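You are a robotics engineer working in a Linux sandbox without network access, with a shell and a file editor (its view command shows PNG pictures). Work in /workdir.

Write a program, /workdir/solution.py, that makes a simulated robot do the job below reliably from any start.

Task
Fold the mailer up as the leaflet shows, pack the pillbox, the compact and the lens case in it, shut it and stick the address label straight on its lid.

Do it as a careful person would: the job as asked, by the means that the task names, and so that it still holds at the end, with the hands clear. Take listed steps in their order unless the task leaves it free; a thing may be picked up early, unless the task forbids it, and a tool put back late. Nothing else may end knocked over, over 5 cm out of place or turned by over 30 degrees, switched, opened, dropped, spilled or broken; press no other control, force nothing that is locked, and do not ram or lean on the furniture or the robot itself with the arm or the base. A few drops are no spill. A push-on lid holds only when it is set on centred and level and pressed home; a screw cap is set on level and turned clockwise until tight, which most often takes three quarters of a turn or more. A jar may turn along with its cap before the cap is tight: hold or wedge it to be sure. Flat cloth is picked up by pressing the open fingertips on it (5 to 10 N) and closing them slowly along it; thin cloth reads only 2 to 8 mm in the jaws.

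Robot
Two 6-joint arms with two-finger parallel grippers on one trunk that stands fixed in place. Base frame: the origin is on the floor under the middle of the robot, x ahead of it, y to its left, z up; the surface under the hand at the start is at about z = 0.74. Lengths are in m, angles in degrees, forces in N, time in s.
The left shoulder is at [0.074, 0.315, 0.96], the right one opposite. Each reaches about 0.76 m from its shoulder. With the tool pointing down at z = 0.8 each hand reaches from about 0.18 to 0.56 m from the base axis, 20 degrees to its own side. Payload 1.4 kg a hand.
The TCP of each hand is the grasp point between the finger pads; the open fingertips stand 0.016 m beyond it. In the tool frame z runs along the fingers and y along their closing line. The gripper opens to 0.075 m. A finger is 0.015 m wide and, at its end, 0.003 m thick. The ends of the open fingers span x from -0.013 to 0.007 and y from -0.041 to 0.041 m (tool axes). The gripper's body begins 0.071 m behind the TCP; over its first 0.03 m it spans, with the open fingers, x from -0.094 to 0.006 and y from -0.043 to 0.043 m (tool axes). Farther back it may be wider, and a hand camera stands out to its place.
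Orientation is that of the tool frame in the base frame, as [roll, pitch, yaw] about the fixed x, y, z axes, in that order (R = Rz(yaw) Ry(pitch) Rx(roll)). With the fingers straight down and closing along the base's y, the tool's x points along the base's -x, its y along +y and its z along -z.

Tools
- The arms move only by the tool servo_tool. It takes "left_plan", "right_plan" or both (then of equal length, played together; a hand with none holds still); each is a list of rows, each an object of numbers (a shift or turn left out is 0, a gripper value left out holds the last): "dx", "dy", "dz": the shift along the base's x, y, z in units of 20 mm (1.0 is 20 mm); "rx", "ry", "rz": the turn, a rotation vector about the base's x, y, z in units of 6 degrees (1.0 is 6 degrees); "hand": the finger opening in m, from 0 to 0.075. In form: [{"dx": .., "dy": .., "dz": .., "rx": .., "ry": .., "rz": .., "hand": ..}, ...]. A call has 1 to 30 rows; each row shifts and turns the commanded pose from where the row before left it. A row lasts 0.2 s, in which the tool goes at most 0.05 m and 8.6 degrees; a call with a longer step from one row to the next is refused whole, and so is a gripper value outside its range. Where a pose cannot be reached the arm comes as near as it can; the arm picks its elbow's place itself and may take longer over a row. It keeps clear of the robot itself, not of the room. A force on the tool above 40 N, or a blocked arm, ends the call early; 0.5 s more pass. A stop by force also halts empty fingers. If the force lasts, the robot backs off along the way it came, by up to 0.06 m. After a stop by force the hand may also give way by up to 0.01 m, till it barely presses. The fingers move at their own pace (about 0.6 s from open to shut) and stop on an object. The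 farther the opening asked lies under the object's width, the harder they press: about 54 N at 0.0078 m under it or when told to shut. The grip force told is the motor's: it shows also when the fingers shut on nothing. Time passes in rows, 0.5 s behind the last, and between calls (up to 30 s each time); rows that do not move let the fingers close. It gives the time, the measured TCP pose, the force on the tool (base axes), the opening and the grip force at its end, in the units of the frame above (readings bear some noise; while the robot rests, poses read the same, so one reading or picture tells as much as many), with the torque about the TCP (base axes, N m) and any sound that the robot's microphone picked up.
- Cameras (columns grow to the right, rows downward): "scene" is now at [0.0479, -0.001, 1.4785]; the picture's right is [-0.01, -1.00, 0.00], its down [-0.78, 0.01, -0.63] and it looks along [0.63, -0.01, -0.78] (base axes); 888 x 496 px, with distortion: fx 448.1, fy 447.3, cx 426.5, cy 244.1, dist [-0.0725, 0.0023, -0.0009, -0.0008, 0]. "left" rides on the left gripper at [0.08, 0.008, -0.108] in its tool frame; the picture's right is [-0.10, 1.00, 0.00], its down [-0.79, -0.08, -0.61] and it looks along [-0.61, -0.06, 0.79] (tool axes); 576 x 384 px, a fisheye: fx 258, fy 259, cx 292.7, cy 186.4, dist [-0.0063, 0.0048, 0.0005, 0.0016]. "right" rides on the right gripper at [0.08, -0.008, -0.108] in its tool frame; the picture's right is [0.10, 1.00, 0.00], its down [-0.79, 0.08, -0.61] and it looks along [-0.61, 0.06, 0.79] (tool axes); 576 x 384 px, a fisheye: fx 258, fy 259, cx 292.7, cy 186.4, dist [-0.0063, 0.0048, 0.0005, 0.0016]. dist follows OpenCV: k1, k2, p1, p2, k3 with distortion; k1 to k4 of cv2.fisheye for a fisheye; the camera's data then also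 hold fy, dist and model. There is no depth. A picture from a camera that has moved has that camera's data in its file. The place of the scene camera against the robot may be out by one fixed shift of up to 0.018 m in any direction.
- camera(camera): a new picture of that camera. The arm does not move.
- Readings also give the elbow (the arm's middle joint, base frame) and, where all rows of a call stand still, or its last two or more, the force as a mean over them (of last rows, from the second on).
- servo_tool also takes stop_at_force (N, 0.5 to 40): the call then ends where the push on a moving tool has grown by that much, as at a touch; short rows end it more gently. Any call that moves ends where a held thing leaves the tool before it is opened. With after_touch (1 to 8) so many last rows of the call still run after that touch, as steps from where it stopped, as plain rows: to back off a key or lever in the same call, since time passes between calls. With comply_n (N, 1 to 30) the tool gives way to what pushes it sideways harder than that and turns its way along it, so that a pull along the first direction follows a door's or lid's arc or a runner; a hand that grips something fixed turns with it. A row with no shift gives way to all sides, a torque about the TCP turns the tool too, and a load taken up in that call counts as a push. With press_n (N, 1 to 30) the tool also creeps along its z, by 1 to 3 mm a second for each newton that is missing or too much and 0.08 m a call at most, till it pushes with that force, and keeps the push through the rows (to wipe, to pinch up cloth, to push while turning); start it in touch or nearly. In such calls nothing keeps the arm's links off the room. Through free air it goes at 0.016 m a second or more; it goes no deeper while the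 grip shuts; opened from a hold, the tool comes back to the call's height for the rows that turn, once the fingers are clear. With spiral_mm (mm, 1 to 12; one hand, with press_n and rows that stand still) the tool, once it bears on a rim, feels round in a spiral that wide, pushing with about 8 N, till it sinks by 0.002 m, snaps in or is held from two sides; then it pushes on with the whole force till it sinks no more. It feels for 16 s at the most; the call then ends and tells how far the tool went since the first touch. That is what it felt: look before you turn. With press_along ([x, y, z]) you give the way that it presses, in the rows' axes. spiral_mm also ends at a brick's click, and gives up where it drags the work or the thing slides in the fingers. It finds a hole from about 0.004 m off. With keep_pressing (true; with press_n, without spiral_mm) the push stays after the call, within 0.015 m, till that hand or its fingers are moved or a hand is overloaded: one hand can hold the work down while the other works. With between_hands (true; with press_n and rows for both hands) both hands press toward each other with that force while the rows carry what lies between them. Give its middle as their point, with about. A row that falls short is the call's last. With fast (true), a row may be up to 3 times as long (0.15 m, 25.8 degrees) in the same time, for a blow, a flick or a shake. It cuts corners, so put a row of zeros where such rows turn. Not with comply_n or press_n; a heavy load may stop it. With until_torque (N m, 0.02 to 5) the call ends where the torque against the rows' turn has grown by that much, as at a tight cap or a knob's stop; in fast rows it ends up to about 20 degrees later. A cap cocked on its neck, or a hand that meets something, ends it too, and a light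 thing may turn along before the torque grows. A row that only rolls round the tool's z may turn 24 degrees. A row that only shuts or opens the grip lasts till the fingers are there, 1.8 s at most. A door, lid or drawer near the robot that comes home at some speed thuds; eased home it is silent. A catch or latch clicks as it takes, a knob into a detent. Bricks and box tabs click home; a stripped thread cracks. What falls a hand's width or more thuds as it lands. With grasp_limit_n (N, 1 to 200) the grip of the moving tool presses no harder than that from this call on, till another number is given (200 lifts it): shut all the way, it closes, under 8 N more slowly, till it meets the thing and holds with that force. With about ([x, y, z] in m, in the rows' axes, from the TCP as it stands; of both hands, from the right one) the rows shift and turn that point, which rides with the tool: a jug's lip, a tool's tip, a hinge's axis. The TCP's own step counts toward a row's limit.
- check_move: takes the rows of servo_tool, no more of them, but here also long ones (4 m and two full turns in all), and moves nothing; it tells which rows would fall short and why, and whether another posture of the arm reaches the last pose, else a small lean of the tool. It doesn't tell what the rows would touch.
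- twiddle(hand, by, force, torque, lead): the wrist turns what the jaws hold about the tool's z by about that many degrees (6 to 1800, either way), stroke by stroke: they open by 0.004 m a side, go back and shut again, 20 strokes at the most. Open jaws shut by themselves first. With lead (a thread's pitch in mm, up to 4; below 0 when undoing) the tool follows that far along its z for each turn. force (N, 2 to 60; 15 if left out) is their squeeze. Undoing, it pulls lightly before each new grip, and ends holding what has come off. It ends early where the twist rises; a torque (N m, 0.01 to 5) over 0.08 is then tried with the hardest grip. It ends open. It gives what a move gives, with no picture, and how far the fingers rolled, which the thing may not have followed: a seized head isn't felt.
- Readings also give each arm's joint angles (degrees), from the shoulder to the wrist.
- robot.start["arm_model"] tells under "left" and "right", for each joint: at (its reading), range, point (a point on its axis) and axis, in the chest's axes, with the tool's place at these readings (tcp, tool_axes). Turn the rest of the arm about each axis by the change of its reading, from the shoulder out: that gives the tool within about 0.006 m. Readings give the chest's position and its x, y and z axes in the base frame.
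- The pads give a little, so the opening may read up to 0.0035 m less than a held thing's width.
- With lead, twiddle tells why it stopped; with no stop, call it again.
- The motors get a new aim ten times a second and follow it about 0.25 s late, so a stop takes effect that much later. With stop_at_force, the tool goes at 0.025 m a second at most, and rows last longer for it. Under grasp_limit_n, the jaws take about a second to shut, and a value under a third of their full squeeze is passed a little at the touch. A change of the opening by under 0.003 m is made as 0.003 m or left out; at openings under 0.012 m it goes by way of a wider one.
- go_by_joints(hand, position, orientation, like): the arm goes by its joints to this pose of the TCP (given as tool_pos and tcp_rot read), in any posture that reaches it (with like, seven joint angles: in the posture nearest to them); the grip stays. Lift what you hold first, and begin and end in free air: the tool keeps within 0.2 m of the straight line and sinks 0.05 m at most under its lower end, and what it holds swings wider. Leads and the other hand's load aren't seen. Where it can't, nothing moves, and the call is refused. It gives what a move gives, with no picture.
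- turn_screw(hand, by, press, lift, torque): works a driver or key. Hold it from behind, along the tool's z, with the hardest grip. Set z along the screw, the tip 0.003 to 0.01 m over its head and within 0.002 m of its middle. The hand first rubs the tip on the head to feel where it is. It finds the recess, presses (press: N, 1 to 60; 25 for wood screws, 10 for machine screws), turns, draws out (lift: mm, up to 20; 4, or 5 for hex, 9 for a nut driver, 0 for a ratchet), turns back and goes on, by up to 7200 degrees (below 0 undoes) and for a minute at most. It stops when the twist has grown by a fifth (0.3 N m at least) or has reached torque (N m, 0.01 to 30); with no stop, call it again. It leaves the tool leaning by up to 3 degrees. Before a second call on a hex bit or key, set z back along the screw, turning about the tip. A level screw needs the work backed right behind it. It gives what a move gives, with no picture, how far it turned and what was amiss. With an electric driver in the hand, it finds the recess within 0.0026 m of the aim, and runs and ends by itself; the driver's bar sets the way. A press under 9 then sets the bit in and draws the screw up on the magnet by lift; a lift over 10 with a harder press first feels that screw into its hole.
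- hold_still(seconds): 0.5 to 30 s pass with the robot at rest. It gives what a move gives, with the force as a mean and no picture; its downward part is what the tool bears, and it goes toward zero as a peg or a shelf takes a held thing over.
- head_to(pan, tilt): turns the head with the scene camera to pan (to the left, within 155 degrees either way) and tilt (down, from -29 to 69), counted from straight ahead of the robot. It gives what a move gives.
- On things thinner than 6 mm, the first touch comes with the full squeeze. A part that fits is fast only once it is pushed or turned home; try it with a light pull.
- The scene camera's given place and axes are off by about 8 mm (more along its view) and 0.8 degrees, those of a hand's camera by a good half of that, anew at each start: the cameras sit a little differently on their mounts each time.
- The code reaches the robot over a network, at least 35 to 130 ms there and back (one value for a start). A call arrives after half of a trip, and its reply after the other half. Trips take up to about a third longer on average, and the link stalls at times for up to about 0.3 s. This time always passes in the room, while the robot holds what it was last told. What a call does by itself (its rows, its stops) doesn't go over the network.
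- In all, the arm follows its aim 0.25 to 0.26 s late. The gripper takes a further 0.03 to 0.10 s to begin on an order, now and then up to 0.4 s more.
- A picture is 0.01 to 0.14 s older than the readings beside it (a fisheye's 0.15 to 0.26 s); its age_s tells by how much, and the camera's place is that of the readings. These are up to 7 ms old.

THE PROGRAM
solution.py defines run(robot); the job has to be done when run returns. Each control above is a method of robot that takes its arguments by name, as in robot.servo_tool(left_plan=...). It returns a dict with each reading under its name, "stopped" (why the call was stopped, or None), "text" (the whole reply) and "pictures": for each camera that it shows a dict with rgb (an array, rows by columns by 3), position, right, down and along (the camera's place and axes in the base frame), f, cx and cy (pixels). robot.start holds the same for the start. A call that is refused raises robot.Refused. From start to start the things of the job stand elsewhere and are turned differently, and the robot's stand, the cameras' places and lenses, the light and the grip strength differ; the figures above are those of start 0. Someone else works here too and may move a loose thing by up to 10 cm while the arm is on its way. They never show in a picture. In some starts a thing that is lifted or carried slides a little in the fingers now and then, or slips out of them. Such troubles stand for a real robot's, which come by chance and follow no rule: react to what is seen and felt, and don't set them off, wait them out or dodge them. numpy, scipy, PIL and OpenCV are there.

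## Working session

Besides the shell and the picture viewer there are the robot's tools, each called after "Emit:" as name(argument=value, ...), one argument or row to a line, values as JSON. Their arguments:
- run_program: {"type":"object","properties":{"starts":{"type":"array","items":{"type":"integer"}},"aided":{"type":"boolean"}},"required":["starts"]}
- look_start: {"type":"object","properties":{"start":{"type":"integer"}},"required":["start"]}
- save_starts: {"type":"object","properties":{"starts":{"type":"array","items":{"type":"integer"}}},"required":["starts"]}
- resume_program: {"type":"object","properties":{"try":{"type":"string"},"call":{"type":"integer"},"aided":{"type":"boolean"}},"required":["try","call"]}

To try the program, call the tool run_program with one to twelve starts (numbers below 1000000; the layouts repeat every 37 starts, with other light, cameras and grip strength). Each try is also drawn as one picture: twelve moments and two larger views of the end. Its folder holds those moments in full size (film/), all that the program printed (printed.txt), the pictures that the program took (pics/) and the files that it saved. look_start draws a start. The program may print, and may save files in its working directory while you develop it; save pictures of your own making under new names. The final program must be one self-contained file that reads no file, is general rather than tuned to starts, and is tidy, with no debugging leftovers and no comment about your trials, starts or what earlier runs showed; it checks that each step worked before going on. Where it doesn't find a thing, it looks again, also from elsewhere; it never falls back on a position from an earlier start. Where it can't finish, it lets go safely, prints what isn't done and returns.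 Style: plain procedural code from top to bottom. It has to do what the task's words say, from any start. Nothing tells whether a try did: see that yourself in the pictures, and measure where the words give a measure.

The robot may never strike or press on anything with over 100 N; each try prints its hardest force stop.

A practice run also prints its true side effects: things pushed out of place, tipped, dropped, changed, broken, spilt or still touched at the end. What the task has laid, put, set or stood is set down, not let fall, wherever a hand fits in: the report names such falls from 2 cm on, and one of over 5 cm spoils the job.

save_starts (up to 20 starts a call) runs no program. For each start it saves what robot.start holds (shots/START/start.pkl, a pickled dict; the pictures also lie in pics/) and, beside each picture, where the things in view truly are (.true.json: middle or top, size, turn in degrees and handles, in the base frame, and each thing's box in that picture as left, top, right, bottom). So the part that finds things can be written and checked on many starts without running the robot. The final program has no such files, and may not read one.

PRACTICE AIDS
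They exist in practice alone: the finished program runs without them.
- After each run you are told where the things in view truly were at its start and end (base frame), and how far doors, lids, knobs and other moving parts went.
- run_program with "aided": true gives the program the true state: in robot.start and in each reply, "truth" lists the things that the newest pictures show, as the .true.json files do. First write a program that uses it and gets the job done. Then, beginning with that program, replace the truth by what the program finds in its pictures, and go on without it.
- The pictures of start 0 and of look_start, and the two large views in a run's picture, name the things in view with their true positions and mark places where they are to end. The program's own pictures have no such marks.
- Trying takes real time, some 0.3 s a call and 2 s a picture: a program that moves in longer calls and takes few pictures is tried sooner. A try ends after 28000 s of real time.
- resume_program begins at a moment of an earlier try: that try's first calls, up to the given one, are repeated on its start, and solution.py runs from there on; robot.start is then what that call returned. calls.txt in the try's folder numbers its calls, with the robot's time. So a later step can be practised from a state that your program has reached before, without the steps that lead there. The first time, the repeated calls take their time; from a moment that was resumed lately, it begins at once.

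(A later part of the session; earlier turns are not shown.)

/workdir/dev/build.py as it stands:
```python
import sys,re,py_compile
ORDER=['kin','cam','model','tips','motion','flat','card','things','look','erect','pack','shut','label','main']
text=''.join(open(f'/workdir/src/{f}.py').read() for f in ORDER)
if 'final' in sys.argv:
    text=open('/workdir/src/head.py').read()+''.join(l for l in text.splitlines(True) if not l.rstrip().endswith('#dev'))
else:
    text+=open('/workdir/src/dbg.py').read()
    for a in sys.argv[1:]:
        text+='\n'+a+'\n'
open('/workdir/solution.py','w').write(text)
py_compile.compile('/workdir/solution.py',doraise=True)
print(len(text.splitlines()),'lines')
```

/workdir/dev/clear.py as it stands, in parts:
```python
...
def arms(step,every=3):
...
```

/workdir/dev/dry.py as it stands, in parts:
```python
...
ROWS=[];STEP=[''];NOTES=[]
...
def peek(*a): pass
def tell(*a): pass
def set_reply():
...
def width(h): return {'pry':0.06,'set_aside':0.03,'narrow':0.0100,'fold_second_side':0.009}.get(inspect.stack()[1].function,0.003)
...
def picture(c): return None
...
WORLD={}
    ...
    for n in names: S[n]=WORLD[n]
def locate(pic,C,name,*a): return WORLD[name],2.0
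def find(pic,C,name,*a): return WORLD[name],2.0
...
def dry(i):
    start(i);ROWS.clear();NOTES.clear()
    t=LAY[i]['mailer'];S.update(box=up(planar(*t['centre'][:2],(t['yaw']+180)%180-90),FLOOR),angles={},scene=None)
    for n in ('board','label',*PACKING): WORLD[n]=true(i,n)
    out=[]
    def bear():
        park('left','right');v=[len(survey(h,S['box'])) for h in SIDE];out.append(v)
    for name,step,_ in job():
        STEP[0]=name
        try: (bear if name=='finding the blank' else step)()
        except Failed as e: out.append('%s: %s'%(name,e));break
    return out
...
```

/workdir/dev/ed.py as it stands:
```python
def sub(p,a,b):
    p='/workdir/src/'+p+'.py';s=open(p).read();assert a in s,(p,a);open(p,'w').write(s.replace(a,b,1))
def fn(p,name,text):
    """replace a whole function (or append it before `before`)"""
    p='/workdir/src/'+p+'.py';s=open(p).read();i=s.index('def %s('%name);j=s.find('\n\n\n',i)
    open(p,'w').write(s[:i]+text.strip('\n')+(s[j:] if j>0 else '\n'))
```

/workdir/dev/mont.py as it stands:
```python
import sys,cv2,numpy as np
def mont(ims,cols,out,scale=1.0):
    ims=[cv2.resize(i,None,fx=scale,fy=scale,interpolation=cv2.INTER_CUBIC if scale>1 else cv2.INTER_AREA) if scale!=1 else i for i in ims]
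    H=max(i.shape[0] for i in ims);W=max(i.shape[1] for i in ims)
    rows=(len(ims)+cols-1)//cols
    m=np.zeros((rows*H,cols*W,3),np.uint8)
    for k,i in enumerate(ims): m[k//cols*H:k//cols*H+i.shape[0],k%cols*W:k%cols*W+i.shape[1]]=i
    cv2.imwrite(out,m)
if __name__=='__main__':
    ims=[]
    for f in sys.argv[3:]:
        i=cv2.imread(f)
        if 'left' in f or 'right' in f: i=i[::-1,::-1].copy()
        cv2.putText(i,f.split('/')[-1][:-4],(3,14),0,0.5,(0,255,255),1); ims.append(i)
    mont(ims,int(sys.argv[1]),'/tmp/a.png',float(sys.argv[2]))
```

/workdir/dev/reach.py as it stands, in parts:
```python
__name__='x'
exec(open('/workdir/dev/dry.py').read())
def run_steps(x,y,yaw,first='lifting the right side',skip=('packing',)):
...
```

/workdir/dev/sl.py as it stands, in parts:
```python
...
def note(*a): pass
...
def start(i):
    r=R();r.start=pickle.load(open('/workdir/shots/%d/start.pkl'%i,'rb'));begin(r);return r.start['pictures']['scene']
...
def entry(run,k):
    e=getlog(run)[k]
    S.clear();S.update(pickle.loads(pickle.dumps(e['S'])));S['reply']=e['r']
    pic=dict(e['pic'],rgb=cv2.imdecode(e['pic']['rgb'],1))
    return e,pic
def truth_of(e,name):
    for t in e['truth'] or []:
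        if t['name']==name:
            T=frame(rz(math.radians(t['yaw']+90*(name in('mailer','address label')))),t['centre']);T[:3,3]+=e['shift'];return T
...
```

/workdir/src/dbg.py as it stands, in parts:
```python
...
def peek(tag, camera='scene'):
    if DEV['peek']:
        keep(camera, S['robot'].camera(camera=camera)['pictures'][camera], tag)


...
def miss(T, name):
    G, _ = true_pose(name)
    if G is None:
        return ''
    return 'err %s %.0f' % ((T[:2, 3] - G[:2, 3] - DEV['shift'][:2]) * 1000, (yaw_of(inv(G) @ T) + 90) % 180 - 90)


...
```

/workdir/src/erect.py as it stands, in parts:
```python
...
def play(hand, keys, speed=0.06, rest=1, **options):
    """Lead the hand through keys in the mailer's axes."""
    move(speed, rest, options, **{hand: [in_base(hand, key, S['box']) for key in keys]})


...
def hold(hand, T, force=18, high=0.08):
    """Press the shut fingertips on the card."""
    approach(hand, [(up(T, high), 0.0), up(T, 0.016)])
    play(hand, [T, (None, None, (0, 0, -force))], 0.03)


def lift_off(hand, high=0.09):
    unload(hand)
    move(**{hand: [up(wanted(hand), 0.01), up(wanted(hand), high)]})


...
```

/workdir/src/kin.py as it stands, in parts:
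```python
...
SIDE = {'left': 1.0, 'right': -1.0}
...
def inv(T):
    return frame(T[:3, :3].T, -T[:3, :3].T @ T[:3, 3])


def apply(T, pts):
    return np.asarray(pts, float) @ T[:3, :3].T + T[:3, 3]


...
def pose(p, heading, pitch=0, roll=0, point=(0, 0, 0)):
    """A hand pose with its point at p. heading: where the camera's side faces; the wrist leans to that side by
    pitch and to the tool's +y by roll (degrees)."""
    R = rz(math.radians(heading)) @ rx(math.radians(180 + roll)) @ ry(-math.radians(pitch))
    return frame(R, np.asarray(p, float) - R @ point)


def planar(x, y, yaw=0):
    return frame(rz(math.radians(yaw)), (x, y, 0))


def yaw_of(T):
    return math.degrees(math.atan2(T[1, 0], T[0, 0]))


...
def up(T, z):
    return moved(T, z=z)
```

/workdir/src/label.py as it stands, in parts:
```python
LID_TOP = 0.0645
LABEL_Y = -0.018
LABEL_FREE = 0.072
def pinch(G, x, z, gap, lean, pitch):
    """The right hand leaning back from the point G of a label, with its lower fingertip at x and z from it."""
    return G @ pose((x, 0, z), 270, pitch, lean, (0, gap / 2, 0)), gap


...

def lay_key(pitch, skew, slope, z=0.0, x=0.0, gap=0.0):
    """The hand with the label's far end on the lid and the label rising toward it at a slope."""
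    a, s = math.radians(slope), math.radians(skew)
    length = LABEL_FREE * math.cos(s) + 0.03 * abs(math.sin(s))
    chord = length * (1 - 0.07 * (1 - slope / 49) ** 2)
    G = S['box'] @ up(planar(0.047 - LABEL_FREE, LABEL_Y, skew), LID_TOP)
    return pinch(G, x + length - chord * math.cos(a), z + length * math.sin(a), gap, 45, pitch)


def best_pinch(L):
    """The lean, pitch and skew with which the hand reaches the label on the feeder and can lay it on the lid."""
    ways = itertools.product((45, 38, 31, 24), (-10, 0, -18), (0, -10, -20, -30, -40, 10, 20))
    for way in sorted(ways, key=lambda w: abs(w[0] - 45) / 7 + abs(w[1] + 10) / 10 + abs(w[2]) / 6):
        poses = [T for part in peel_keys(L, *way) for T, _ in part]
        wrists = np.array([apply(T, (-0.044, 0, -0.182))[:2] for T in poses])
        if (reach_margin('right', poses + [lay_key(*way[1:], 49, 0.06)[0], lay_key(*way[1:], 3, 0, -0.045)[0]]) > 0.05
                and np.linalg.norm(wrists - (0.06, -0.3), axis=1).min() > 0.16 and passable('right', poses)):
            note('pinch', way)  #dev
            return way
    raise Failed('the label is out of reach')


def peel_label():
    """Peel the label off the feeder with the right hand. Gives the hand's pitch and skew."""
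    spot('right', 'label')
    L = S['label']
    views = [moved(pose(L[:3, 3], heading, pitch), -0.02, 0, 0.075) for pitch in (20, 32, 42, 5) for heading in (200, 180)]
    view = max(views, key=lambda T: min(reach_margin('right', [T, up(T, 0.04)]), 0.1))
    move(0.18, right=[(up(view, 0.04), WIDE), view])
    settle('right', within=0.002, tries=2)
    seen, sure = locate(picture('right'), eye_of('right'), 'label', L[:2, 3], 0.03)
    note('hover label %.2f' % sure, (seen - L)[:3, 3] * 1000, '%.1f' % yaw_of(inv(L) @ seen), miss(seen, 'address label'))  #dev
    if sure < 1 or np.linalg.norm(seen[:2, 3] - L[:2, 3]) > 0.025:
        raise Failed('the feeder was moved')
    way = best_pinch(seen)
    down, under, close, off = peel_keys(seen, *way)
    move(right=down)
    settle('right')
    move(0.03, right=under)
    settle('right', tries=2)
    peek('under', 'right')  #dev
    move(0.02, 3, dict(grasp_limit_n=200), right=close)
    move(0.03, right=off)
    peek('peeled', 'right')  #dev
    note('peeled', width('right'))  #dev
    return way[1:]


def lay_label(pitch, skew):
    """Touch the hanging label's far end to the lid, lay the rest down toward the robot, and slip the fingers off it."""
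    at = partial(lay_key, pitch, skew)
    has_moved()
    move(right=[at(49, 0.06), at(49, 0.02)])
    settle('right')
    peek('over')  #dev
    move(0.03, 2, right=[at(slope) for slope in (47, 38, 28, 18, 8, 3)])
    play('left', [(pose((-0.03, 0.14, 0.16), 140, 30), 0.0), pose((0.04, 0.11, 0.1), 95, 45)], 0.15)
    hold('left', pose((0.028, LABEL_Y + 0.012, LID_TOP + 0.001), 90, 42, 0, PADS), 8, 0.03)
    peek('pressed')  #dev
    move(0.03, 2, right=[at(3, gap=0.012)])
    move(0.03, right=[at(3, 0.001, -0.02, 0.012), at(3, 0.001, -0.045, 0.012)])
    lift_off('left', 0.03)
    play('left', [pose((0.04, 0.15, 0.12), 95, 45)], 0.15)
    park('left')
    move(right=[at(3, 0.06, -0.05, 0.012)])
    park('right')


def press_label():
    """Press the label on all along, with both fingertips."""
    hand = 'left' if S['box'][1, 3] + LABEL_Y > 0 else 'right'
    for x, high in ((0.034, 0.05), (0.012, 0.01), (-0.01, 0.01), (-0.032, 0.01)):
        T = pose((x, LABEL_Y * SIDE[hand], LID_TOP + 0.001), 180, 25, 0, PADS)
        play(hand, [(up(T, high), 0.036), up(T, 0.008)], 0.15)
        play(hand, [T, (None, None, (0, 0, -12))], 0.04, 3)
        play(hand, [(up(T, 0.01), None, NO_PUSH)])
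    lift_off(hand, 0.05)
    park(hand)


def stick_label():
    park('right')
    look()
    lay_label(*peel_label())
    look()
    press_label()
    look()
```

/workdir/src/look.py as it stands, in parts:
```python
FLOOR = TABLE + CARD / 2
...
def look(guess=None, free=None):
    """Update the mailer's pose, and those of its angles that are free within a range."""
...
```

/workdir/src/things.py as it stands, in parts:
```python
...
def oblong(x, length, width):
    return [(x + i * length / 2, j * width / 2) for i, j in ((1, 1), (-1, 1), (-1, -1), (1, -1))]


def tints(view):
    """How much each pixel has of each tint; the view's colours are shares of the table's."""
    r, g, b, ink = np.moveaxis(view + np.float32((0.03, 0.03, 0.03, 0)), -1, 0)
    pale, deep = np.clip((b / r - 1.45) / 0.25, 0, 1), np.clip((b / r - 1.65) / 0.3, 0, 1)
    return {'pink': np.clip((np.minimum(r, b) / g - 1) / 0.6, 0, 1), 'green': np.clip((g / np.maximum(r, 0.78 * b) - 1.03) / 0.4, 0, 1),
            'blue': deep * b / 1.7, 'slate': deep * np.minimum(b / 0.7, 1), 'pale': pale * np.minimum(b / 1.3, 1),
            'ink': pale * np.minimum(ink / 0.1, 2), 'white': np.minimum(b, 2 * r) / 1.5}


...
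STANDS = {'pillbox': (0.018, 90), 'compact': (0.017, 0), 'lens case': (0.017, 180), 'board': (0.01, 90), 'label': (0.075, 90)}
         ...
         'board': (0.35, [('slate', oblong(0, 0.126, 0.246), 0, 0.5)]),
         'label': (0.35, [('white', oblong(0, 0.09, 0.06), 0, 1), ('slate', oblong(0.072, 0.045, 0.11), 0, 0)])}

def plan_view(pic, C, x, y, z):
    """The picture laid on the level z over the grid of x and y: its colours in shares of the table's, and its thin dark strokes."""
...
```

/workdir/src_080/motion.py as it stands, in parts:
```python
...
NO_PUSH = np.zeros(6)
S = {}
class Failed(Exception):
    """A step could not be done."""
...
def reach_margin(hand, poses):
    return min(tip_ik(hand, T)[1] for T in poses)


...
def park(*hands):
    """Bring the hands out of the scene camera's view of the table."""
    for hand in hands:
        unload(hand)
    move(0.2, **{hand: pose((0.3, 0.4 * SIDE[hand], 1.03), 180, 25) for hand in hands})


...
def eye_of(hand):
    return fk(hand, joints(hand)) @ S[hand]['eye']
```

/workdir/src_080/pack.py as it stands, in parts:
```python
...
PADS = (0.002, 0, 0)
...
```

View /tmp/a.png

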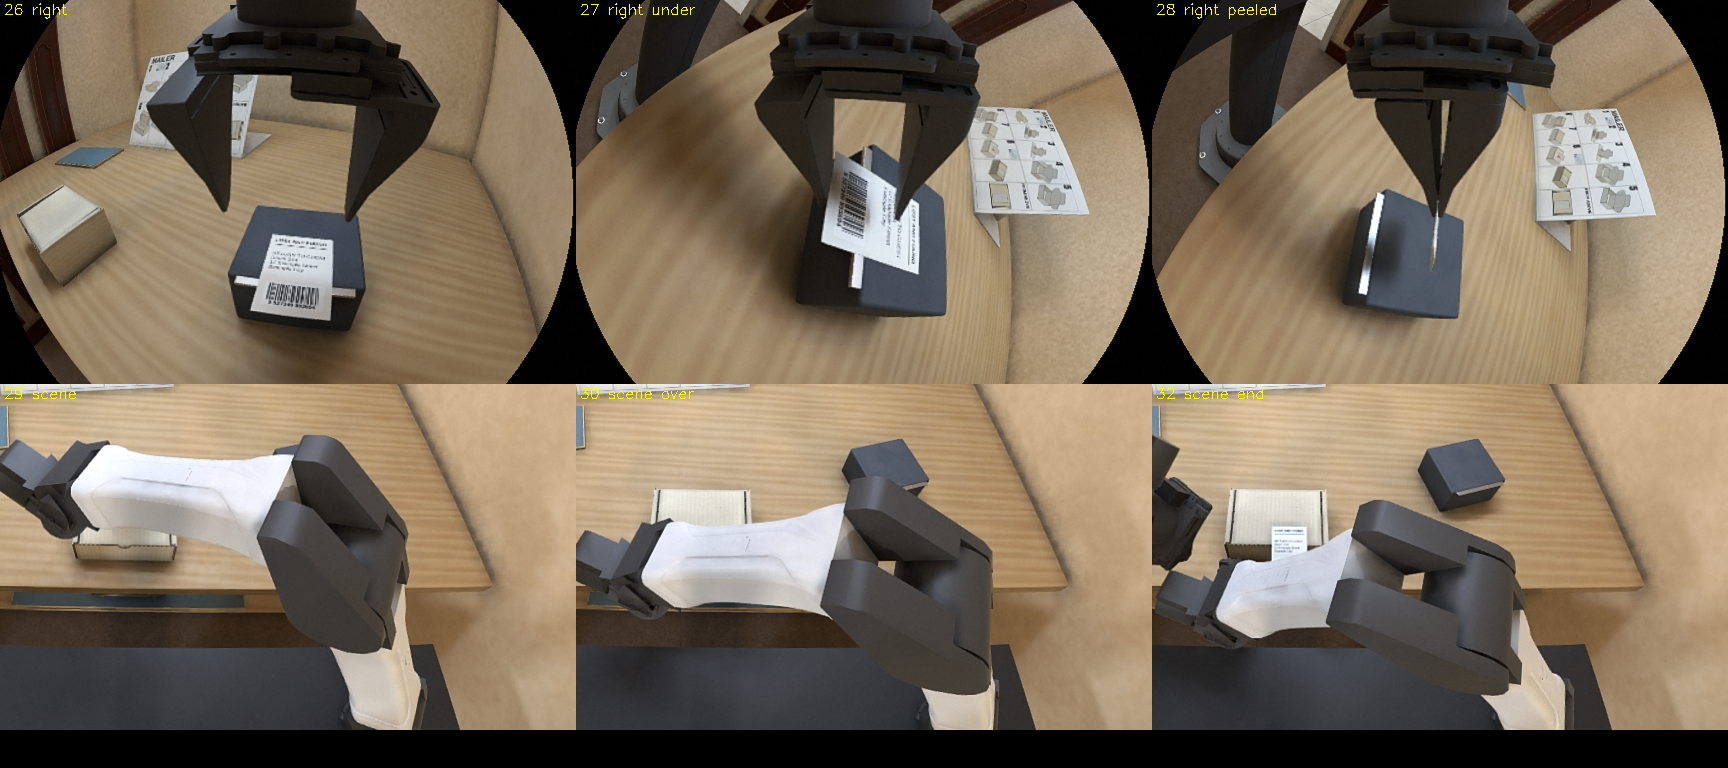

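```bash
cd /workdir && cat > /tmp/e.py <<'E'
exec(open('/workdir/dev/ed.py').read())
fn('label','lay_key','''
def lay_key(pitch, skew, slope, z=0.0, x=0.0, gap=0.0):
    """The hand with the label's far end on the lid and the label rising toward it at a slope. A hand that is
    turned to the left leans back farther, to leave room for the other one."""
    a, s, flat = math.radians(slope), math.radians(skew), 1 - slope / 49
    length = LABEL_FREE * math.cos(s) + 0.03 * abs(math.sin(s))
    chord = length * (1 - 0.07 * flat ** 2)
    G = S['box'] @ up(planar(0.047 - LABEL_FREE, LABEL_Y, skew), LID_TOP)
    lean = 45 + 0.8 * flat * max(-pitch - skew - 15, 0)
    return pinch(G, x + length - chord * math.cos(a), z + length * math.sin(a), gap, lean, pitch)
''')
sub('label',"(-10, 0, -18), (0, -10, -20, -30, -40, 10, 20))","(-10, 0, -18, 10), (0, -10, -20, -30, -40, 10, 20))")
sub('label',"        if (reach_margin('right', poses + [lay_key(*way[1:], 49, 0.06)[0], lay_key(*way[1:], 3, 0, -0.045)[0]]) > 0.05\n",
"        laying = [lay_key(*way[1:], 49, 0.06)[0], lay_key(*way[1:], 3, 0, -0.045)[0]]\n        if (sum(way[1:]) >= -30 and reach_margin('right', poses + laying) > 0.05\n")
sub('label',"""    peek('peeled', 'right')  #dev
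    note('peeled', width('right'))  #dev
""","""    left_over = locate(picture('right'), eye_of('right'), 'label', seen[:2, 3], 0.015)[1]
    note('peeled', width('right'), '%.2f' % left_over)  #dev
    if left_over > 1.2:
        raise Failed('the label was missed')
""")
sub('label',"""    play('left', [(pose((-0.03, 0.14, 0.16), 140, 30), 0.0), pose((0.04, 0.11, 0.1), 95, 45)], 0.15)
    hold('left', pose((0.028, LABEL_Y + 0.012, LID_TOP + 0.001), 90, 42, 0, PADS), 8, 0.03)
""","""    way_in = [pose((0.03, 0.22, 0.14), 110, 35), pose((0.045, 0.11, 0.11), 75, 50)]
    play('left', [(way_in[0], 0.0), way_in[1]], 0.15)
    hold('left', pose((0.033, LABEL_Y + 0.006, LID_TOP + 0.001), 70, 52, 0, PADS), 8, 0.03)
""")
sub('label',"    play('left', [pose((0.04, 0.15, 0.12), 95, 45)], 0.15)\n","    play('left', way_in[::-1], 0.15)\n")
fn('label','press_label','''
def label_on_lid():
    """The label's pose in the mailer's axes, or None if it is not on the lid."""
    look()
    base = FLOOR + LID_TOP - STANDS['label'][0]
    T, sure = find(picture('scene'), S['scene'], 'label', base, S['box'][:2, 3], 0.06, ' on the lid')
    note('on lid %.2f' % sure, (inv(S['box']) @ T)[:2, 3] * 1000, '%.1f' % yaw_of(inv(S['box']) @ T), miss(T, 'address label'))  #dev
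    return inv(S['box']) @ T if sure > 1 else None


def press_label(L):
    """Press the label on all along, with both fingertips."""
    hand = 'left' if (S['box'] @ L)[1, 3] > 0 else 'right'
    for along, high in ((0.034, 0.05), (0.012, 0.01), (-0.01, 0.01), (-0.032, 0.01)):
        x, y, _ = apply(L, (along, 0, 0))
        T = pose((np.clip(x, -0.045, 0.045), y * SIDE[hand], LID_TOP + 0.001), 180, 25, 0, PADS)
        play(hand, [(up(T, high), 0.036), up(T, 0.008)], 0.15)
        play(hand, [T, (None, None, (0, 0, -12))], 0.04, 3)
        play(hand, [(up(T, 0.01), None, NO_PUSH)])
    lift_off(hand, 0.05)
    park(hand)
''')
fn('label','stick_label','''
def stick_label():
    park('left', 'right')
    L = label_on_lid()
    if L is None:
        lay_label(*peel_label())
        L = label_on_lid()
    if L is None:
        raise Failed('the label is not on the lid')
    press_label(L)
    L = label_on_lid()
    if L is None or abs(yaw_of(L)) > 10:
        raise Failed('the label is not straight on the lid')
''')
sub('things',"('slate', oblong(0.072, 0.045, 0.11), 0, 0)])}","('slate', oblong(0.072, 0.045, 0.11), 0, 0)]),\n         'label on the lid': (0.25, [('pale', oblong(0, 0.09, 0.06), 0, 1)])}")
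E
python3 /tmp/e.py; cat > /tmp/s3.py <<'E'
exec(open('/workdir/dev/sl.py').read())
ims=[]
for run,k in (('082',24),('082',32)):
    e,pic=entry(run,k)
    B=truth_of(e,'mailer');B=up(planar(*B[:2,3],(yaw_of(B)+90)%180-90),FLOOR)
    base = FLOOR + LID_TOP - STANDS['label'][0]
    print(find(pic,S['scene'],'label',base,B[:2,3],0.06,' on the lid')[1])
    line=np.arange(-0.12,0.12,0.001)
    V=plan_view(pic,S['scene'],B[0,3]+line,B[1,3]+line,FLOOR+LID_TOP);t=tints(V)
    ims+=[np.clip(V[...,2::-1]*100,0,255).astype(np.uint8)]+[cv2.cvtColor(np.clip(t[n]*200,0,255).astype(np.uint8),cv2.COLOR_GRAY2BGR) for n in ('pale','white','ink')]+[cv2.cvtColor(np.clip((V[...,2]/V[...,0]-1)*250,0,255).astype(np.uint8),cv2.COLOR_GRAY2BGR)]
    r=(V[...,2]+.03)/(V[...,0]+.03);print(np.round(r[120,::10],2).tolist(),np.round(r[80,::10],2).tolist())
cv2.imwrite('/tmp/a.png',np.vstack([np.hstack(ims[:5]),np.hstack(ims[5:])]))
e,pic=entry('082',28);print(locate(pic,eye_of('right'),'label',S['label'][:2,3],0.015)[1])
e,pic=entry('082',27);print(locate(pic,eye_of('right'),'label',S['label'][:2,3],0.015)[1])
E
python3 /tmp/s3.py
```

```text
0.29071784019470215
[1.100000023841858, 1.1100000143051147, 1.090000033378601, 1.4299999475479126, 1.4299999475479126, 1.4800000190734863, 1.4900000095367432, 1.4900000095367432, 1.4700000286102295, 1.4800000190734863, 1.4600000381469727, 1.4600000381469727, 1.4500000476837158, 1.4500000476837158, 1.440000057220459, 1.440000057220459, 1.440000057220459, 1.4500000476837158, 1.4500000476837158, 1.4600000381469727, 1.4199999570846558, 1.190000057220459, 1.1299999952316284, 1.1299999952316284] [1.090000033378601, 1.1100000143051147, 1.100000023841858, 1.440000057220459, 1.4500000476837158, 1.4700000286102295, 1.4800000190734863, 1.4900000095367432, 1.4800000190734863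, 1.4800000190734863, 1.4700000286102295, 1.4600000381469727, 1.440000057220459, 1.4199999570846558, 1.4199999570846558, 1.4199999570846558, 1.409999966621399, 1.4199999570846558, 1.4199999570846558, 1.4199999570846558, 1.440000057220459, 1.1399999856948853, 1.1100000143051147, 1.1399999856948853]Traceback (most recent call last):
  File "/tmp/s3.py", line 5, in <module>
    B=truth_of(e,'mailer');B=up(planar(*B[:2,3],(yaw_of(B)+90)%180-90),FLOOR)
                                        ~^^^^^^
TypeError: 'NoneType' object is not subscriptable
```

View /tmp/a.png

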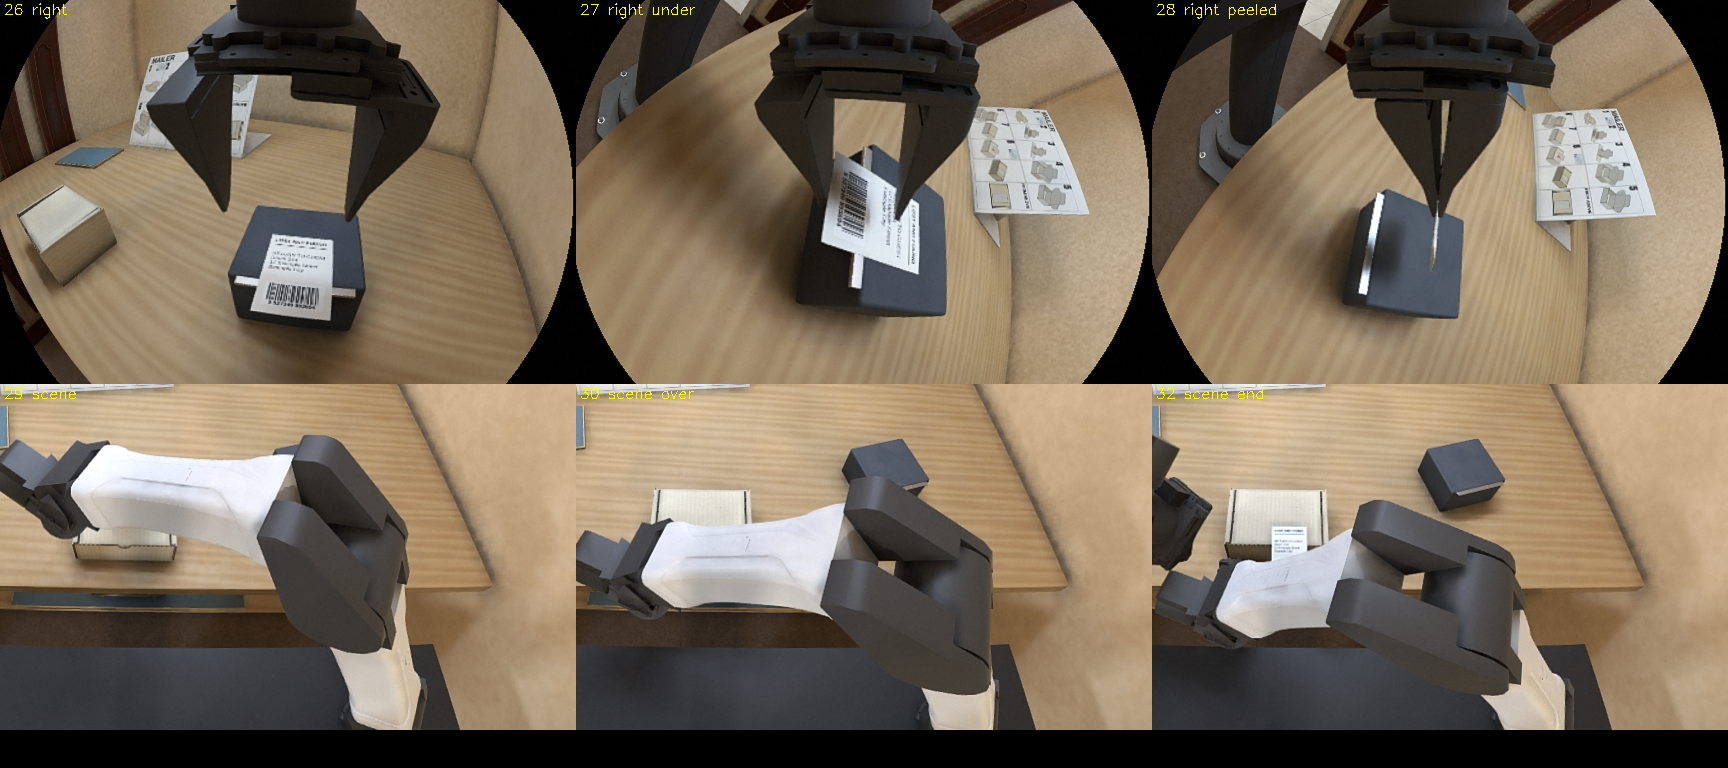

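```bash
cd /workdir && cat > /tmp/e.py <<'E'
exec(open('/workdir/dev/ed.py').read())
sub('things',"'white': np.minimum(b, 2 * r) / 1.5}","'white': np.minimum(b, 2 * r) / 1.5, 'cool': np.minimum(b / r, 2)}")
sub('things',"(0.25, [('pale', oblong(0, 0.09, 0.06), 0, 1)])","(0.1, [('cool', oblong(0, 0.09, 0.06), 0, 1)])")
E
python3 /tmp/e.py; cat > /tmp/s3.py <<'E'
exec(open('/workdir/dev/sl.py').read())
ims=[]
e,pic=entry('082',24);B=S['box']
for run,k in (('082',24),('082',32)):
    e,pic=entry(run,k)
    base = FLOOR + LID_TOP - STANDS['label'][0]
    T,s=find(pic,S['scene'],'label',base,B[:2,3],0.06,' on the lid');print(s,(inv(B)@T)[:2,3]*1000,yaw_of(inv(B)@T))
    line=np.arange(-0.12,0.12,0.001)
    V=plan_view(pic,S['scene'],B[0,3]+line,B[1,3]+line,FLOOR+LID_TOP);t=tints(V)
    ims+=[np.clip(V[...,2::-1]*100,0,255).astype(np.uint8)]+[cv2.cvtColor(np.clip(t[n]*200,0,255).astype(np.uint8),cv2.COLOR_GRAY2BGR) for n in ('pale','white','ink')]+[cv2.cvtColor(np.clip((V[...,2]/V[...,0]-1)*250,0,255).astype(np.uint8),cv2.COLOR_GRAY2BGR)]
    r=(V[...,2]+.03)/(V[...,0]+.03);print(r[80,::10]*10)
cv2.imwrite('/tmp/a.png',np.vstack([np.hstack(ims[:5]),np.hstack(ims[5:])]))
e,pic=entry('082',28);print(locate(pic,eye_of('right'),'label',S['label'][:2,3],0.015)[1])
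e,pic=entry('082',27);print(locate(pic,eye_of('right'),'label',S['label'][:2,3],0.015)[1])
E
python3 /tmp/s3.py; sed -i 's/^def tell(\*a): pass/def tell(*a): pass\nDEV={}/' dev/dry.py; python3 - <<'E'
s=open('/workdir/dev/dry.py').read()
s=s.replace("def locate(pic,C,name,*a): return WORLD[name],2.0","def locate(pic,C,name,mid,reach,*a): return WORLD[name],2.0*(reach!=0.015)\nLAID=[0]\ndef label_on_lid():\n    LAID[0]+=1\n    return None if LAID[0]==1 else planar(0.002,LABEL_Y)")
s=s.replace("start(i);ROWS.clear();NOTES.clear()","start(i);ROWS.clear();NOTES.clear();LAID[0]=0")
open('/workdir/dev/dry.py','w').write(s)
E
time python3 dev/dry.py 0 5 19 21 24 | cut -c1-260
```

```text
0.8112335205078125 [-23.7 -55.7] 46.800000000000004
[11.  11.2 10.7 13.5 13.6 14.8 14.8 14.8 14.8 14.8 14.7 14.5 14.4 14.2 14.2 14.2 14.3 14.2 14.2 14.3 12.9 12.5 11.3 11.5]
1.291106939315796 [-34.2 -18.6] 12.799999999999999
[16.8 16.7 14.2 13.6 13.6 14.6 14.8 16.2 16.2 16.3 16.2 16.2 16.2 15.5 14.8 14.8 14.8 14.8 14.8 14.9 13.7 13.  11.8 11.9]
0.586253958089011
2.0591984476361955
0 yaw 1 [[7, 7]] [(['0.14', '0.07'],), ('0.020', 'left'), (array([365.,  20.]),), ((45, -10, 0),)] {} 619 s
5 yaw 24 [[7, 7]] [(['0.27', '-0.36'],), ('-0.050', 'left'), (array([365., -40.]),), ((45, -10, -10),)] {} 622 s
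19 yaw -16 [[7, 7]] [(['-0.24', '0.27'],), ('-0.070', 'right'), (array([350., -70.]),), ((45, 10, -40),)] {} 621 s
21 yaw -15 [[7, 7]] [(['0.14', '0.19'],), ('0.000', 'right'), (array([365.,   0.]),), ((31, -10, -10),)] {} 620 s
24 yaw 19 [[7, 7]] [(['0.02', '0.19'],), ('-0.070', 'right'), (array([350., -70.]),), ((45, 10, -40),)] {} 621 s
real	0m4.485s
user	0m4.564s
sys	0m0.078s
```

View /tmp/a.png

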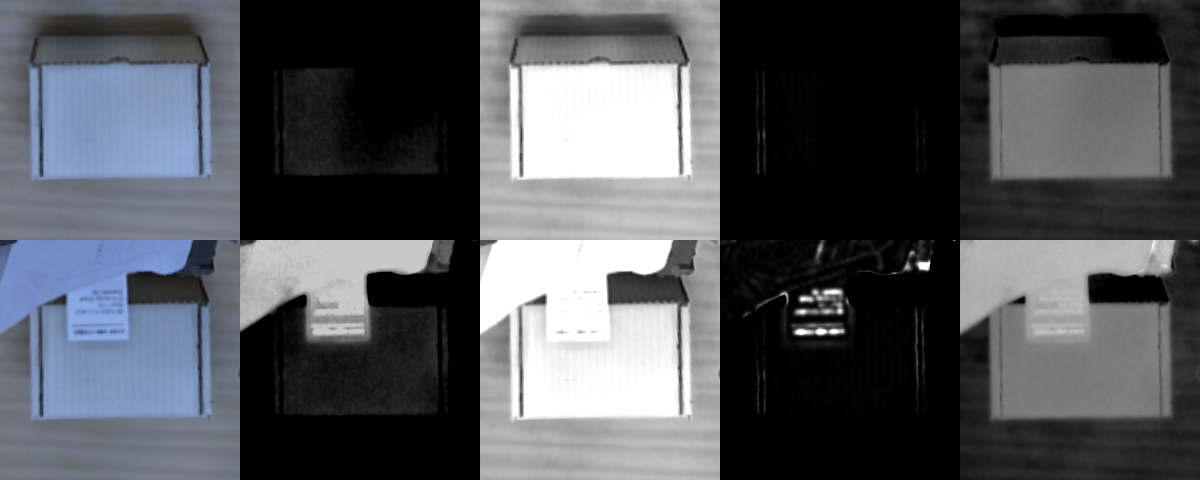

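```bash
cd /workdir && cat > /tmp/e.py <<'E'
exec(open('/workdir/dev/ed.py').read())
sub('things',"'cool': np.minimum(b / r, 2)}","'cool': np.clip(b / r, 1.35, 2)}")
sub('things',"(0.1, [('cool', oblong(0, 0.09, 0.06), 0, 1)])","(0.06, [('cool', oblong(0, 0.09, 0.06), 0, 1), ('ink', oblong(0, 0.08, 0.05), 0, 1)])")
E
python3 /tmp/e.py; python3 /tmp/s3.py; cat > /tmp/s4.py <<'E'
exec(open('/workdir/dev/clear.py').read())
for i in (0,5,19,22):
    dry(i);print(i,NOTES[-1],arms('sticking the label on',2))
E
python3 /tmp/s4.py; python3 dev/build.py
```

```text
0.2005619773020347 [ 23.2 -62.3] -48.699999999999996
[11.  11.2 10.7 13.5 13.6 14.8 14.8 14.8 14.8 14.8 14.7 14.5 14.4 14.2 14.2 14.2 14.3 14.2 14.2 14.3 12.9 12.5 11.3 11.5]
2.2814854979515076 [-27.2 -19.7] 6.299999999999999
[16.8 16.7 14.2 13.6 13.6 14.6 14.8 16.2 16.2 16.3 16.2 16.2 16.2 15.5 14.8 14.8 14.8 14.8 14.8 14.9 13.7 13.  11.8 11.9]
0.586253958089011
2.0591984476361955
0 ('pinch', (45, -10, 0)) (37.1, 'rail', 'rail', ('right',), array([-16.2,  18. ,  72.5]))
5 ('pinch', (45, -10, -10)) (29.9, 'rail', 'f-3', ('right',), array([-16.4,  19.5,  73. ]))
19 ('pinch', (45, 10, -40)) (22.5, 'rail', 'f-3', ('right',), array([-18.9,  23.2,  73.4]))
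22 ('pinch', (38, -18, 0)) (35.6, 'rail', 'f-3', ('right',), array([-16.4,  18. ,  72.7]))
2083 lines
```

Emit:
run_program(
  starts=[38,54,56,69],
  aided=true,
)

```text
start 38: the program ran to its end; ended at 1446 s after 894 calls; force stops 2, the hardest at 40 N; side effects: none; picture: runs/083_start38/film.png
truly, at the start (base frame, m): mailer middle [0.467, -0.1, 0.741], turned -35.0 degrees; pillbox middle [0.566, 0.264, 0.759], turned -82.0 degrees; mailer inside top [0.47, -0.097, 0.743], turned -35.0 degrees; compact middle [0.486, 0.253, 0.758], turned -82.0 degrees; lens case middle [0.407, 0.241, 0.758], turned -82.0 degrees; address label middle [0.466, -0.494, 0.815], turned -92.0 degrees; mailer left inner wall middle [0.312, 0.007, 0.741], turned to 0.0 degrees (shut 90.0, open 0.0); mailer left wall top middle [0.34, -0.012, 0.741], turned to 0.0 degrees (shut 90.0, open 0.0); mailer left back ear middle [0.426, 0.033, 0.741], turned to 0.0 degrees (shut 90.0, open 0.0); mailer left outer wall middle [0.369, -0.032, 0.741], turned to -0.0 degrees (shut 90.0, open 0.0); mailer left lid wing middle [0.484, 0.101, 0.741], turned to 0.0 degrees (shut 90.0, open 0.0); mailer left front ear middle [0.328, -0.109, 0.741], turned to -0.0 degrees (shut 90.0, open 0.0); lost property board middle [0.481, 0.252, 0.745], turned -82.0 degrees; mailer back wall middle [0.517, -0.028, 0.741], turned to -0.0 degrees (shut 90.0, open 0.0); mailer lid middle [0.566, 0.043, 0.741], turned to -0.0 degrees (shut 90.0, open 0.0); label feeder middle [0.504, -0.495, 0.777], turned -92.0 degrees
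truly, at the end (base frame, m): mailer middle [0.469, -0.024, 0.741], turned -89.0 degrees; pillbox middle [0.489, -0.038, 0.752], turned -95.0 degrees; mailer inside top [0.473, -0.024, 0.743], turned -89.0 degrees; compact middle [0.442, 0.003, 0.751], turned -56.0 degrees; lens case middle [0.443, -0.072, 0.751], turned -90.0 degrees; address label middle [0.466, -0.494, 0.815], turned -92.0 degrees; label feeder middle [0.504, -0.495, 0.777], turned -92.0 degrees; lost property board middle [0.481, 0.252, 0.745], turned -82.0 degrees; mailer right lid wing middle [0.496, -0.105, 0.856], turned to 79.8 degrees (shut 90.0, open 0.0); mailer right wall top middle [0.469, -0.109, 0.805], turned to 86.6 degrees (shut 90.0, open 0.0); mailer right outer wall middle [0.469, -0.113, 0.773], turned to 89.6 degrees (shut 90.0, open 0.0); mailer left lid wing middle [0.495, 0.06, 0.856], turned to 74.3 degrees (shut 90.0, open 0.0); mailer right inner wall middle [0.469, -0.105, 0.774], turned to 92.7 degrees (shut 90.0, open 0.0); mailer tuck flap middle [0.482, -0.024, 0.908], turned to 90.8 degrees (shut 90.0, open 0.0)
truly, parts that move: mailer left inner wall turns from 90 (shut) to 0 (open) degrees: 0 at the start, 0 to 138.8 on the way, 86.3 at the end; mailer left wall top turns from 90 (shut) to 0 (open) degrees: 0 at the start, 0 to 95.1 on the way, 93.1 at the end; mailer left back ear turns from 90 (shut) to 0 (open) degrees: 0 at the start, 0 to 159.3 on the way, 89.5 at the end; mailer left outer wall turns from 90 (shut) to 0 (open) degrees: -0 at the start, -2.1 to 90.5 on the way, 89.6 at the end; mailer left lid wing turns from 90 (shut) to 0 (open) degrees: 0 at the start, -0.3 to 143.4 on the way, 74.3 at the end; mailer left front ear turns from 90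 (shut) to 0 (open) degrees: -0 at the start, -77.6 to 165.9 on the way, 89.5 at the end; mailer back wall turns from 90 (shut) to 0 (open) degrees: -0 at the start, -0.4 to 137 on the way, 89.3 at the end; mailer lid turns from 90 (shut) to 0 (open) degrees: -0 at the start, -2.9 to 23.4 on the way, 9.1 at the end
Stopped at sticking the label on: the label is not straight on the lid.
Not done: sticking the label on.

start 54: the program ran to its end; ended at 1438 s after 865 calls; force stops 0; side effects: none; picture: runs/083_start54/film.png
truly, at the start (base frame, m): mailer middle [0.438, 0.067, 0.741], turned -94.0 degrees; pillbox middle [0.68, 0.264, 0.759], turned -148.0 degrees; mailer inside top [0.442, 0.066, 0.743], turned -94.0 degrees; compact middle [0.638, 0.332, 0.758], turned -148.0 degrees; lens case middle [0.596, 0.4, 0.758], turned -148.0 degrees; address label middle [0.494, -0.39, 0.815], turned -67.0 degrees; mailer right front ear middle [0.343, -0.036, 0.741], turned to -0.0 degrees (shut 90.0, open 0.0); mailer right wall top middle [0.426, -0.088, 0.741], turned to 0.0 degrees (shut 90.0, open 0.0); mailer right inner wall middle [0.423, -0.122, 0.741], turned to 0.0 degrees (shut 90.0, open 0.0); mailer right outer wall middle [0.429, -0.053, 0.741], turned to -0.0 degrees (shut 90.0, open 0.0); mailer front wall middle [0.351, 0.074, 0.741], turned to 0.0 degrees (shut 90.0, open 0.0); mailer left front ear middle [0.36, 0.183, 0.741], turned to -0.0 degrees (shut 90.0, open 0.0); mailer right back ear middle [0.516, -0.05, 0.741], turned to 0.0 degrees (shut 90.0, open 0.0); mailer left inner wall middle [0.453, 0.255, 0.741], turned to 0.0 degrees (shut 90.0, open 0.0); mailer left wall top middle [0.45, 0.221, 0.741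], turned to 0.0 degrees (shut 90.0, open 0.0); mailer left outer wall middle [0.448, 0.186, 0.741], turned to -0.0 degrees (shut 90.0, open 0.0)
truly, at the end (base frame, m): mailer middle [0.578, 0.007, 0.741], turned -69.0 degrees; pillbox middle [0.599, 0.019, 0.752], turned 109.0 degrees; compact middle [0.538, 0.033, 0.751], turned -103.0 degrees; address label middle [0.494, -0.39, 0.815], turned -67.0 degrees; label feeder middle [0.529, -0.375, 0.777], turned -67.0 degrees
truly, parts that move: mailer right front ear turns from 90 (shut) to 0 (open) degrees: -0 at the start, -74.7 to 164.7 on the way, 89.5 at the end; mailer right wall top turns from 90 (shut) to 0 (open) degrees: 0 at the start, 0 to 89.4 on the way, 88.1 at the end; mailer right inner wall turns from 90 (shut) to 0 (open) degrees: 0 at the start, -0.2 to 133.2 on the way, 91.3 at the end; mailer right outer wall turns from 90 (shut) to 0 (open) degrees: -0 at the start, -2.7 to 90.4 on the way, 89.6 at the end; mailer front wall turns from 90 (shut) to 0 (open) degrees: 0 at the start, -41.1 to 160 on the way, 90.6 at the end; mailer left front ear turns from 90 (shut) to 0 (open) degrees: -0 at the start, -74.7 to 165.5 on the way, 89.5 at the end; mailer right back ear turns from 90 (shut) to 0 (open) degrees: 0 at the start, -0.1 to 159.3 on the way, 89.5 at the end; mailer left inner wall turns from 90 (shut) to 0 (open) degrees: 0 at the start, -0.1 to 134.8 on the way, 92.4 at the end
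Stopped at shutting the lid: the front wall was missed.
Not done: shutting the lid, sticking the label on.

start 56: the program ran to its end; ended at 217 s after 126 calls; force stops 0; side effects: none; picture: runs/083_start56/film.png
truly, at the start (base frame, m): mailer middle [0.393, -0.105, 0.741], turned -106.0 degrees; pillbox middle [0.594, 0.358, 0.759], turned -45.0 degrees; mailer inside top [0.397, -0.106, 0.743], turned -106.0 degrees; compact middle [0.538, 0.301, 0.758], turned -45.0 degrees; lens case middle [0.482, 0.244, 0.758], turned -45.0 degrees; address label middle [0.367, -0.476, 0.815], turned -68.0 degrees; mailer right outer wall middle [0.36, -0.22, 0.741], turned to -0.0 degrees (shut 90.0, open 0.0); mailer right front ear middle [0.279, -0.187, 0.741], turned to -0.0 degrees (shut 90.0, open 0.0); mailer right wall top middle [0.35, -0.254, 0.741], turned to 0.0 degrees (shut 90.0, open 0.0); mailer front wall middle [0.309, -0.081, 0.741], turned to 0.0 degrees (shut 90.0, open 0.0); mailer right back ear middle [0.446, -0.235, 0.741], turned to 0.0 degrees (shut 90.0, open 0.0); mailer right inner wall middle [0.34, -0.287, 0.741], turned to 0.0 degrees (shut 90.0, open 0.0); mailer back wall middle [0.478, -0.13, 0.741], turned to -0.0 degrees (shut 90.0, open 0.0); mailer left outer wall middle [0.426, 0.01, 0.741], turned to -0.0 degrees (shut 90.0, open 0.0); mailer right lid wing middle [0.533, -0.25, 0.741], turned to 0.0 degrees (shut 90.0, open 0.0); mailer left front ear middle [0.34, 0.025, 0.741], turned to -0.0 degrees (shut 90.0, open 0.0)
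truly, at the end (base frame, m): mailer middle [0.429, -0.111, 0.742], turned -104.0 degrees; pillbox middle [0.594, 0.358, 0.759], turned -45.0 degrees; mailer inside top [0.432, -0.112, 0.743], turned -104.0 degrees; compact middle [0.538, 0.301, 0.758], turned -45.0 degrees; lens case middle [0.482, 0.244, 0.758], turned -45.0 degrees; address label middle [0.367, -0.476, 0.815], turned -68.0 degrees; label feeder middle [0.402, -0.462, 0.777], turned -68.0 degrees; mailer right inner wall middle [0.383, -0.295, 0.742], turned to 0.0 degrees (shut 90.0, open 0.0); mailer right front ear middle [0.327, -0.199, 0.763], turned to -0.0 degrees (shut 90.0, open 0.0); mailer right wall top middle [0.392, -0.261, 0.742], turned to 0.0 degrees (shut 90.0, open 0.0); mailer right outer wall middle [0.4, -0.228, 0.742], turned to 0.1 degrees (shut 90.0, open 0.0); mailer right back ear middle [0.486, -0.239, 0.742], turned to 0.0 degrees (shut 90.0, open 0.0); lost property board middle [0.535, 0.297, 0.745], turned -45.0 degrees; mailer front wall middle [0.353, -0.092, 0.764], turned to 46.2 degrees (shut 90.0, open 0.0); mailer right lid wing middle [0.574, -0.25, 0.742], turned to 0.4 degrees (shut 90.0, open 0.0)
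truly, parts that move: mailer right outer wall turns from 90 (shut) to 0 (open) degrees: -0 at the start, -0 to 0.2 on the way, 0.1 at the end; mailer right front ear turns from 90 (shut) to 0 (open) degrees: -0 at the start, -0 to -0 on the way, -0 at the end; mailer right wall top turns from 90 (shut) to 0 (open) degrees: 0 at the start, 0 to 0 on the way, 0 at the end; mailer front wall turns from 90 (shut) to 0 (open) degrees: 0 at the start, 0 to 81 on the way, 46.2 at the end; mailer right back ear turns from 90 (shut) to 0 (open) degrees: 0 at the start, 0 to 0 on the way, 0 at the end; mailer right inner wall turns from 90 (shut) to 0 (open) degrees: 0 at the start, 0 to 0 on the way, 0 at the end; mailer back wall turns from 90 (shut) to 0 (open) degrees: -0 at the start, -0.3 to 1.6 on the way, 0.1 at the end; mailer left outer wall turns from 90 (shut) to 0 (open) degrees: -0 at the start, -0 to 0.1 on the way, 0.1 at the end
Stopped at raising the back wall: a flap was missed.
Not done: raising the back wall, raising the front wall, lifting the right side, lifting the left side, folding the left ears in, folding the right ears in, locking the right side wall, locking the left side wall, packing the pillbox, packing the compact, packing the lens case, folding the left wing in, folding the right wing in, shutting the lid, sticking the label on.

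start 69: the program ran to its end; ended at 1020 s after 598 calls; force stops 2, the hardest at 40 N; side effects: none; picture: runs/083_start69/film.png
truly, at the start (base frame, m): mailer middle [0.454, -0.112, 0.741], turned -63.0 degrees; pillbox middle [0.626, 0.339, 0.759], turned -75.0 degrees; mailer inside top [0.458, -0.11, 0.743], turned -63.0 degrees; compact middle [0.549, 0.318, 0.758], turned -75.0 degrees; lens case middle [0.472, 0.298, 0.758], turned -75.0 degrees; address label middle [0.44, -0.454, 0.815], turned -98.0 degrees; label feeder middle [0.477, -0.459, 0.777], turned -98.0 degrees; mailer right front ear middle [0.426, -0.249, 0.741], turned to -0.0 degrees (shut 90.0, open 0.0); mailer right inner wall middle [0.539, -0.281, 0.741], turned to 0.0 degrees (shut 90.0, open 0.0); mailer front wall middle [0.376, -0.151, 0.741], turned to 0.0 degrees (shut 90.0, open 0.0); mailer right wall top middle [0.524, -0.25, 0.741], turned to 0.0 degrees (shut 90.0, open 0.0); mailer right outer wall middle [0.508, -0.219, 0.741], turned to -0.0 degrees (shut 90.0, open 0.0); lost property board middle [0.544, 0.317, 0.745], turned -75.0 degrees
truly, at the end (base frame, m): mailer middle [0.427, -0.048, 0.741], turned -83.0 degrees; pillbox middle [0.626, 0.339, 0.759], turned -75.0 degrees; mailer inside top [0.431, -0.047, 0.743], turned -83.0 degrees; compact middle [0.549, 0.318, 0.758], turned -75.0 degrees; lens case middle [0.472, 0.298, 0.758], turned -75.0 degrees; address label middle [0.44, -0.454, 0.815], turned -98.0 degrees; label feeder middle [0.477, -0.459, 0.777], turned -98.0 degrees; mailer right lid wing middle [0.496, -0.14, 0.86], turned to -1.4 degrees (shut 90.0, open 0.0); lost property board middle [0.544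, 0.317, 0.745], turned -75.0 degrees; mailer right wall top middle [0.437, -0.132, 0.804], turned to 90.6 degrees (shut 90.0, open 0.0); mailer left inner wall middle [0.404, 0.132, 0.763], turned to 41.7 degrees (shut 90.0, open 0.0); mailer right front ear middle [0.405, -0.136, 0.772], turned to 89.6 degrees (shut 90.0, open 0.0); mailer right outer wall middle [0.438, -0.136, 0.773], turned to 89.6 degrees (shut 90.0, open 0.0); mailer right inner wall middle [0.437, -0.129, 0.773], turned to 88.7 degrees (shut 90.0, open 0.0); mailer left lid wing middle [0.471, 0.059, 0.86], turned to -1.5 degrees (shut 90.0, open 0.0); mailer tuck flap middle [0.484, -0.041, 0.942], turned to 0.1 degrees (shut 90.0, open 0.0)
truly, parts that move: mailer right front ear turns from 90 (shut) to 0 (open) degrees: -0 at the start, -76.4 to 170 on the way, 89.6 at the end; mailer right inner wall turns from 90 (shut) to 0 (open) degrees: 0 at the start, -0.1 to 133.7 on the way, 88.7 at the end; mailer front wall turns from 90 (shut) to 0 (open) degrees: 0 at the start, -39.8 to 160.5 on the way, 88.5 at the end; mailer right wall top turns from 90 (shut) to 0 (open) degrees: 0 at the start, 0 to 92.9 on the way, 90.6 at the end; mailer right outer wall turns from 90 (shut) to 0 (open) degrees: -0 at the start, -2.6 to 90.5 on the way, 89.6 at the end; mailer left wall top turns from 90 (shut) to 0 (open) degrees: 0 at the start, 0 to 3 on the way, 0.1 at the end; mailer left inner wall turns from 90 (shut) to 0 (open) degrees: 0 at the start, -0.1 to 83.9 on the way, 41.7 at the end; mailer left outer wall turns from 90 (shut) to 0 (open) degrees: -0 at the start, -2.5 to 0.9 on the way, 0.7 at the end
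Stopped at locking the right side wall: an arm could not get where it had to.
Not done: locking the right side wall, locking the left side wall, packing the pillbox, packing the compact, packing the lens case, folding the left wing in, folding the right wing in, shutting the lid, sticking the label on.
```

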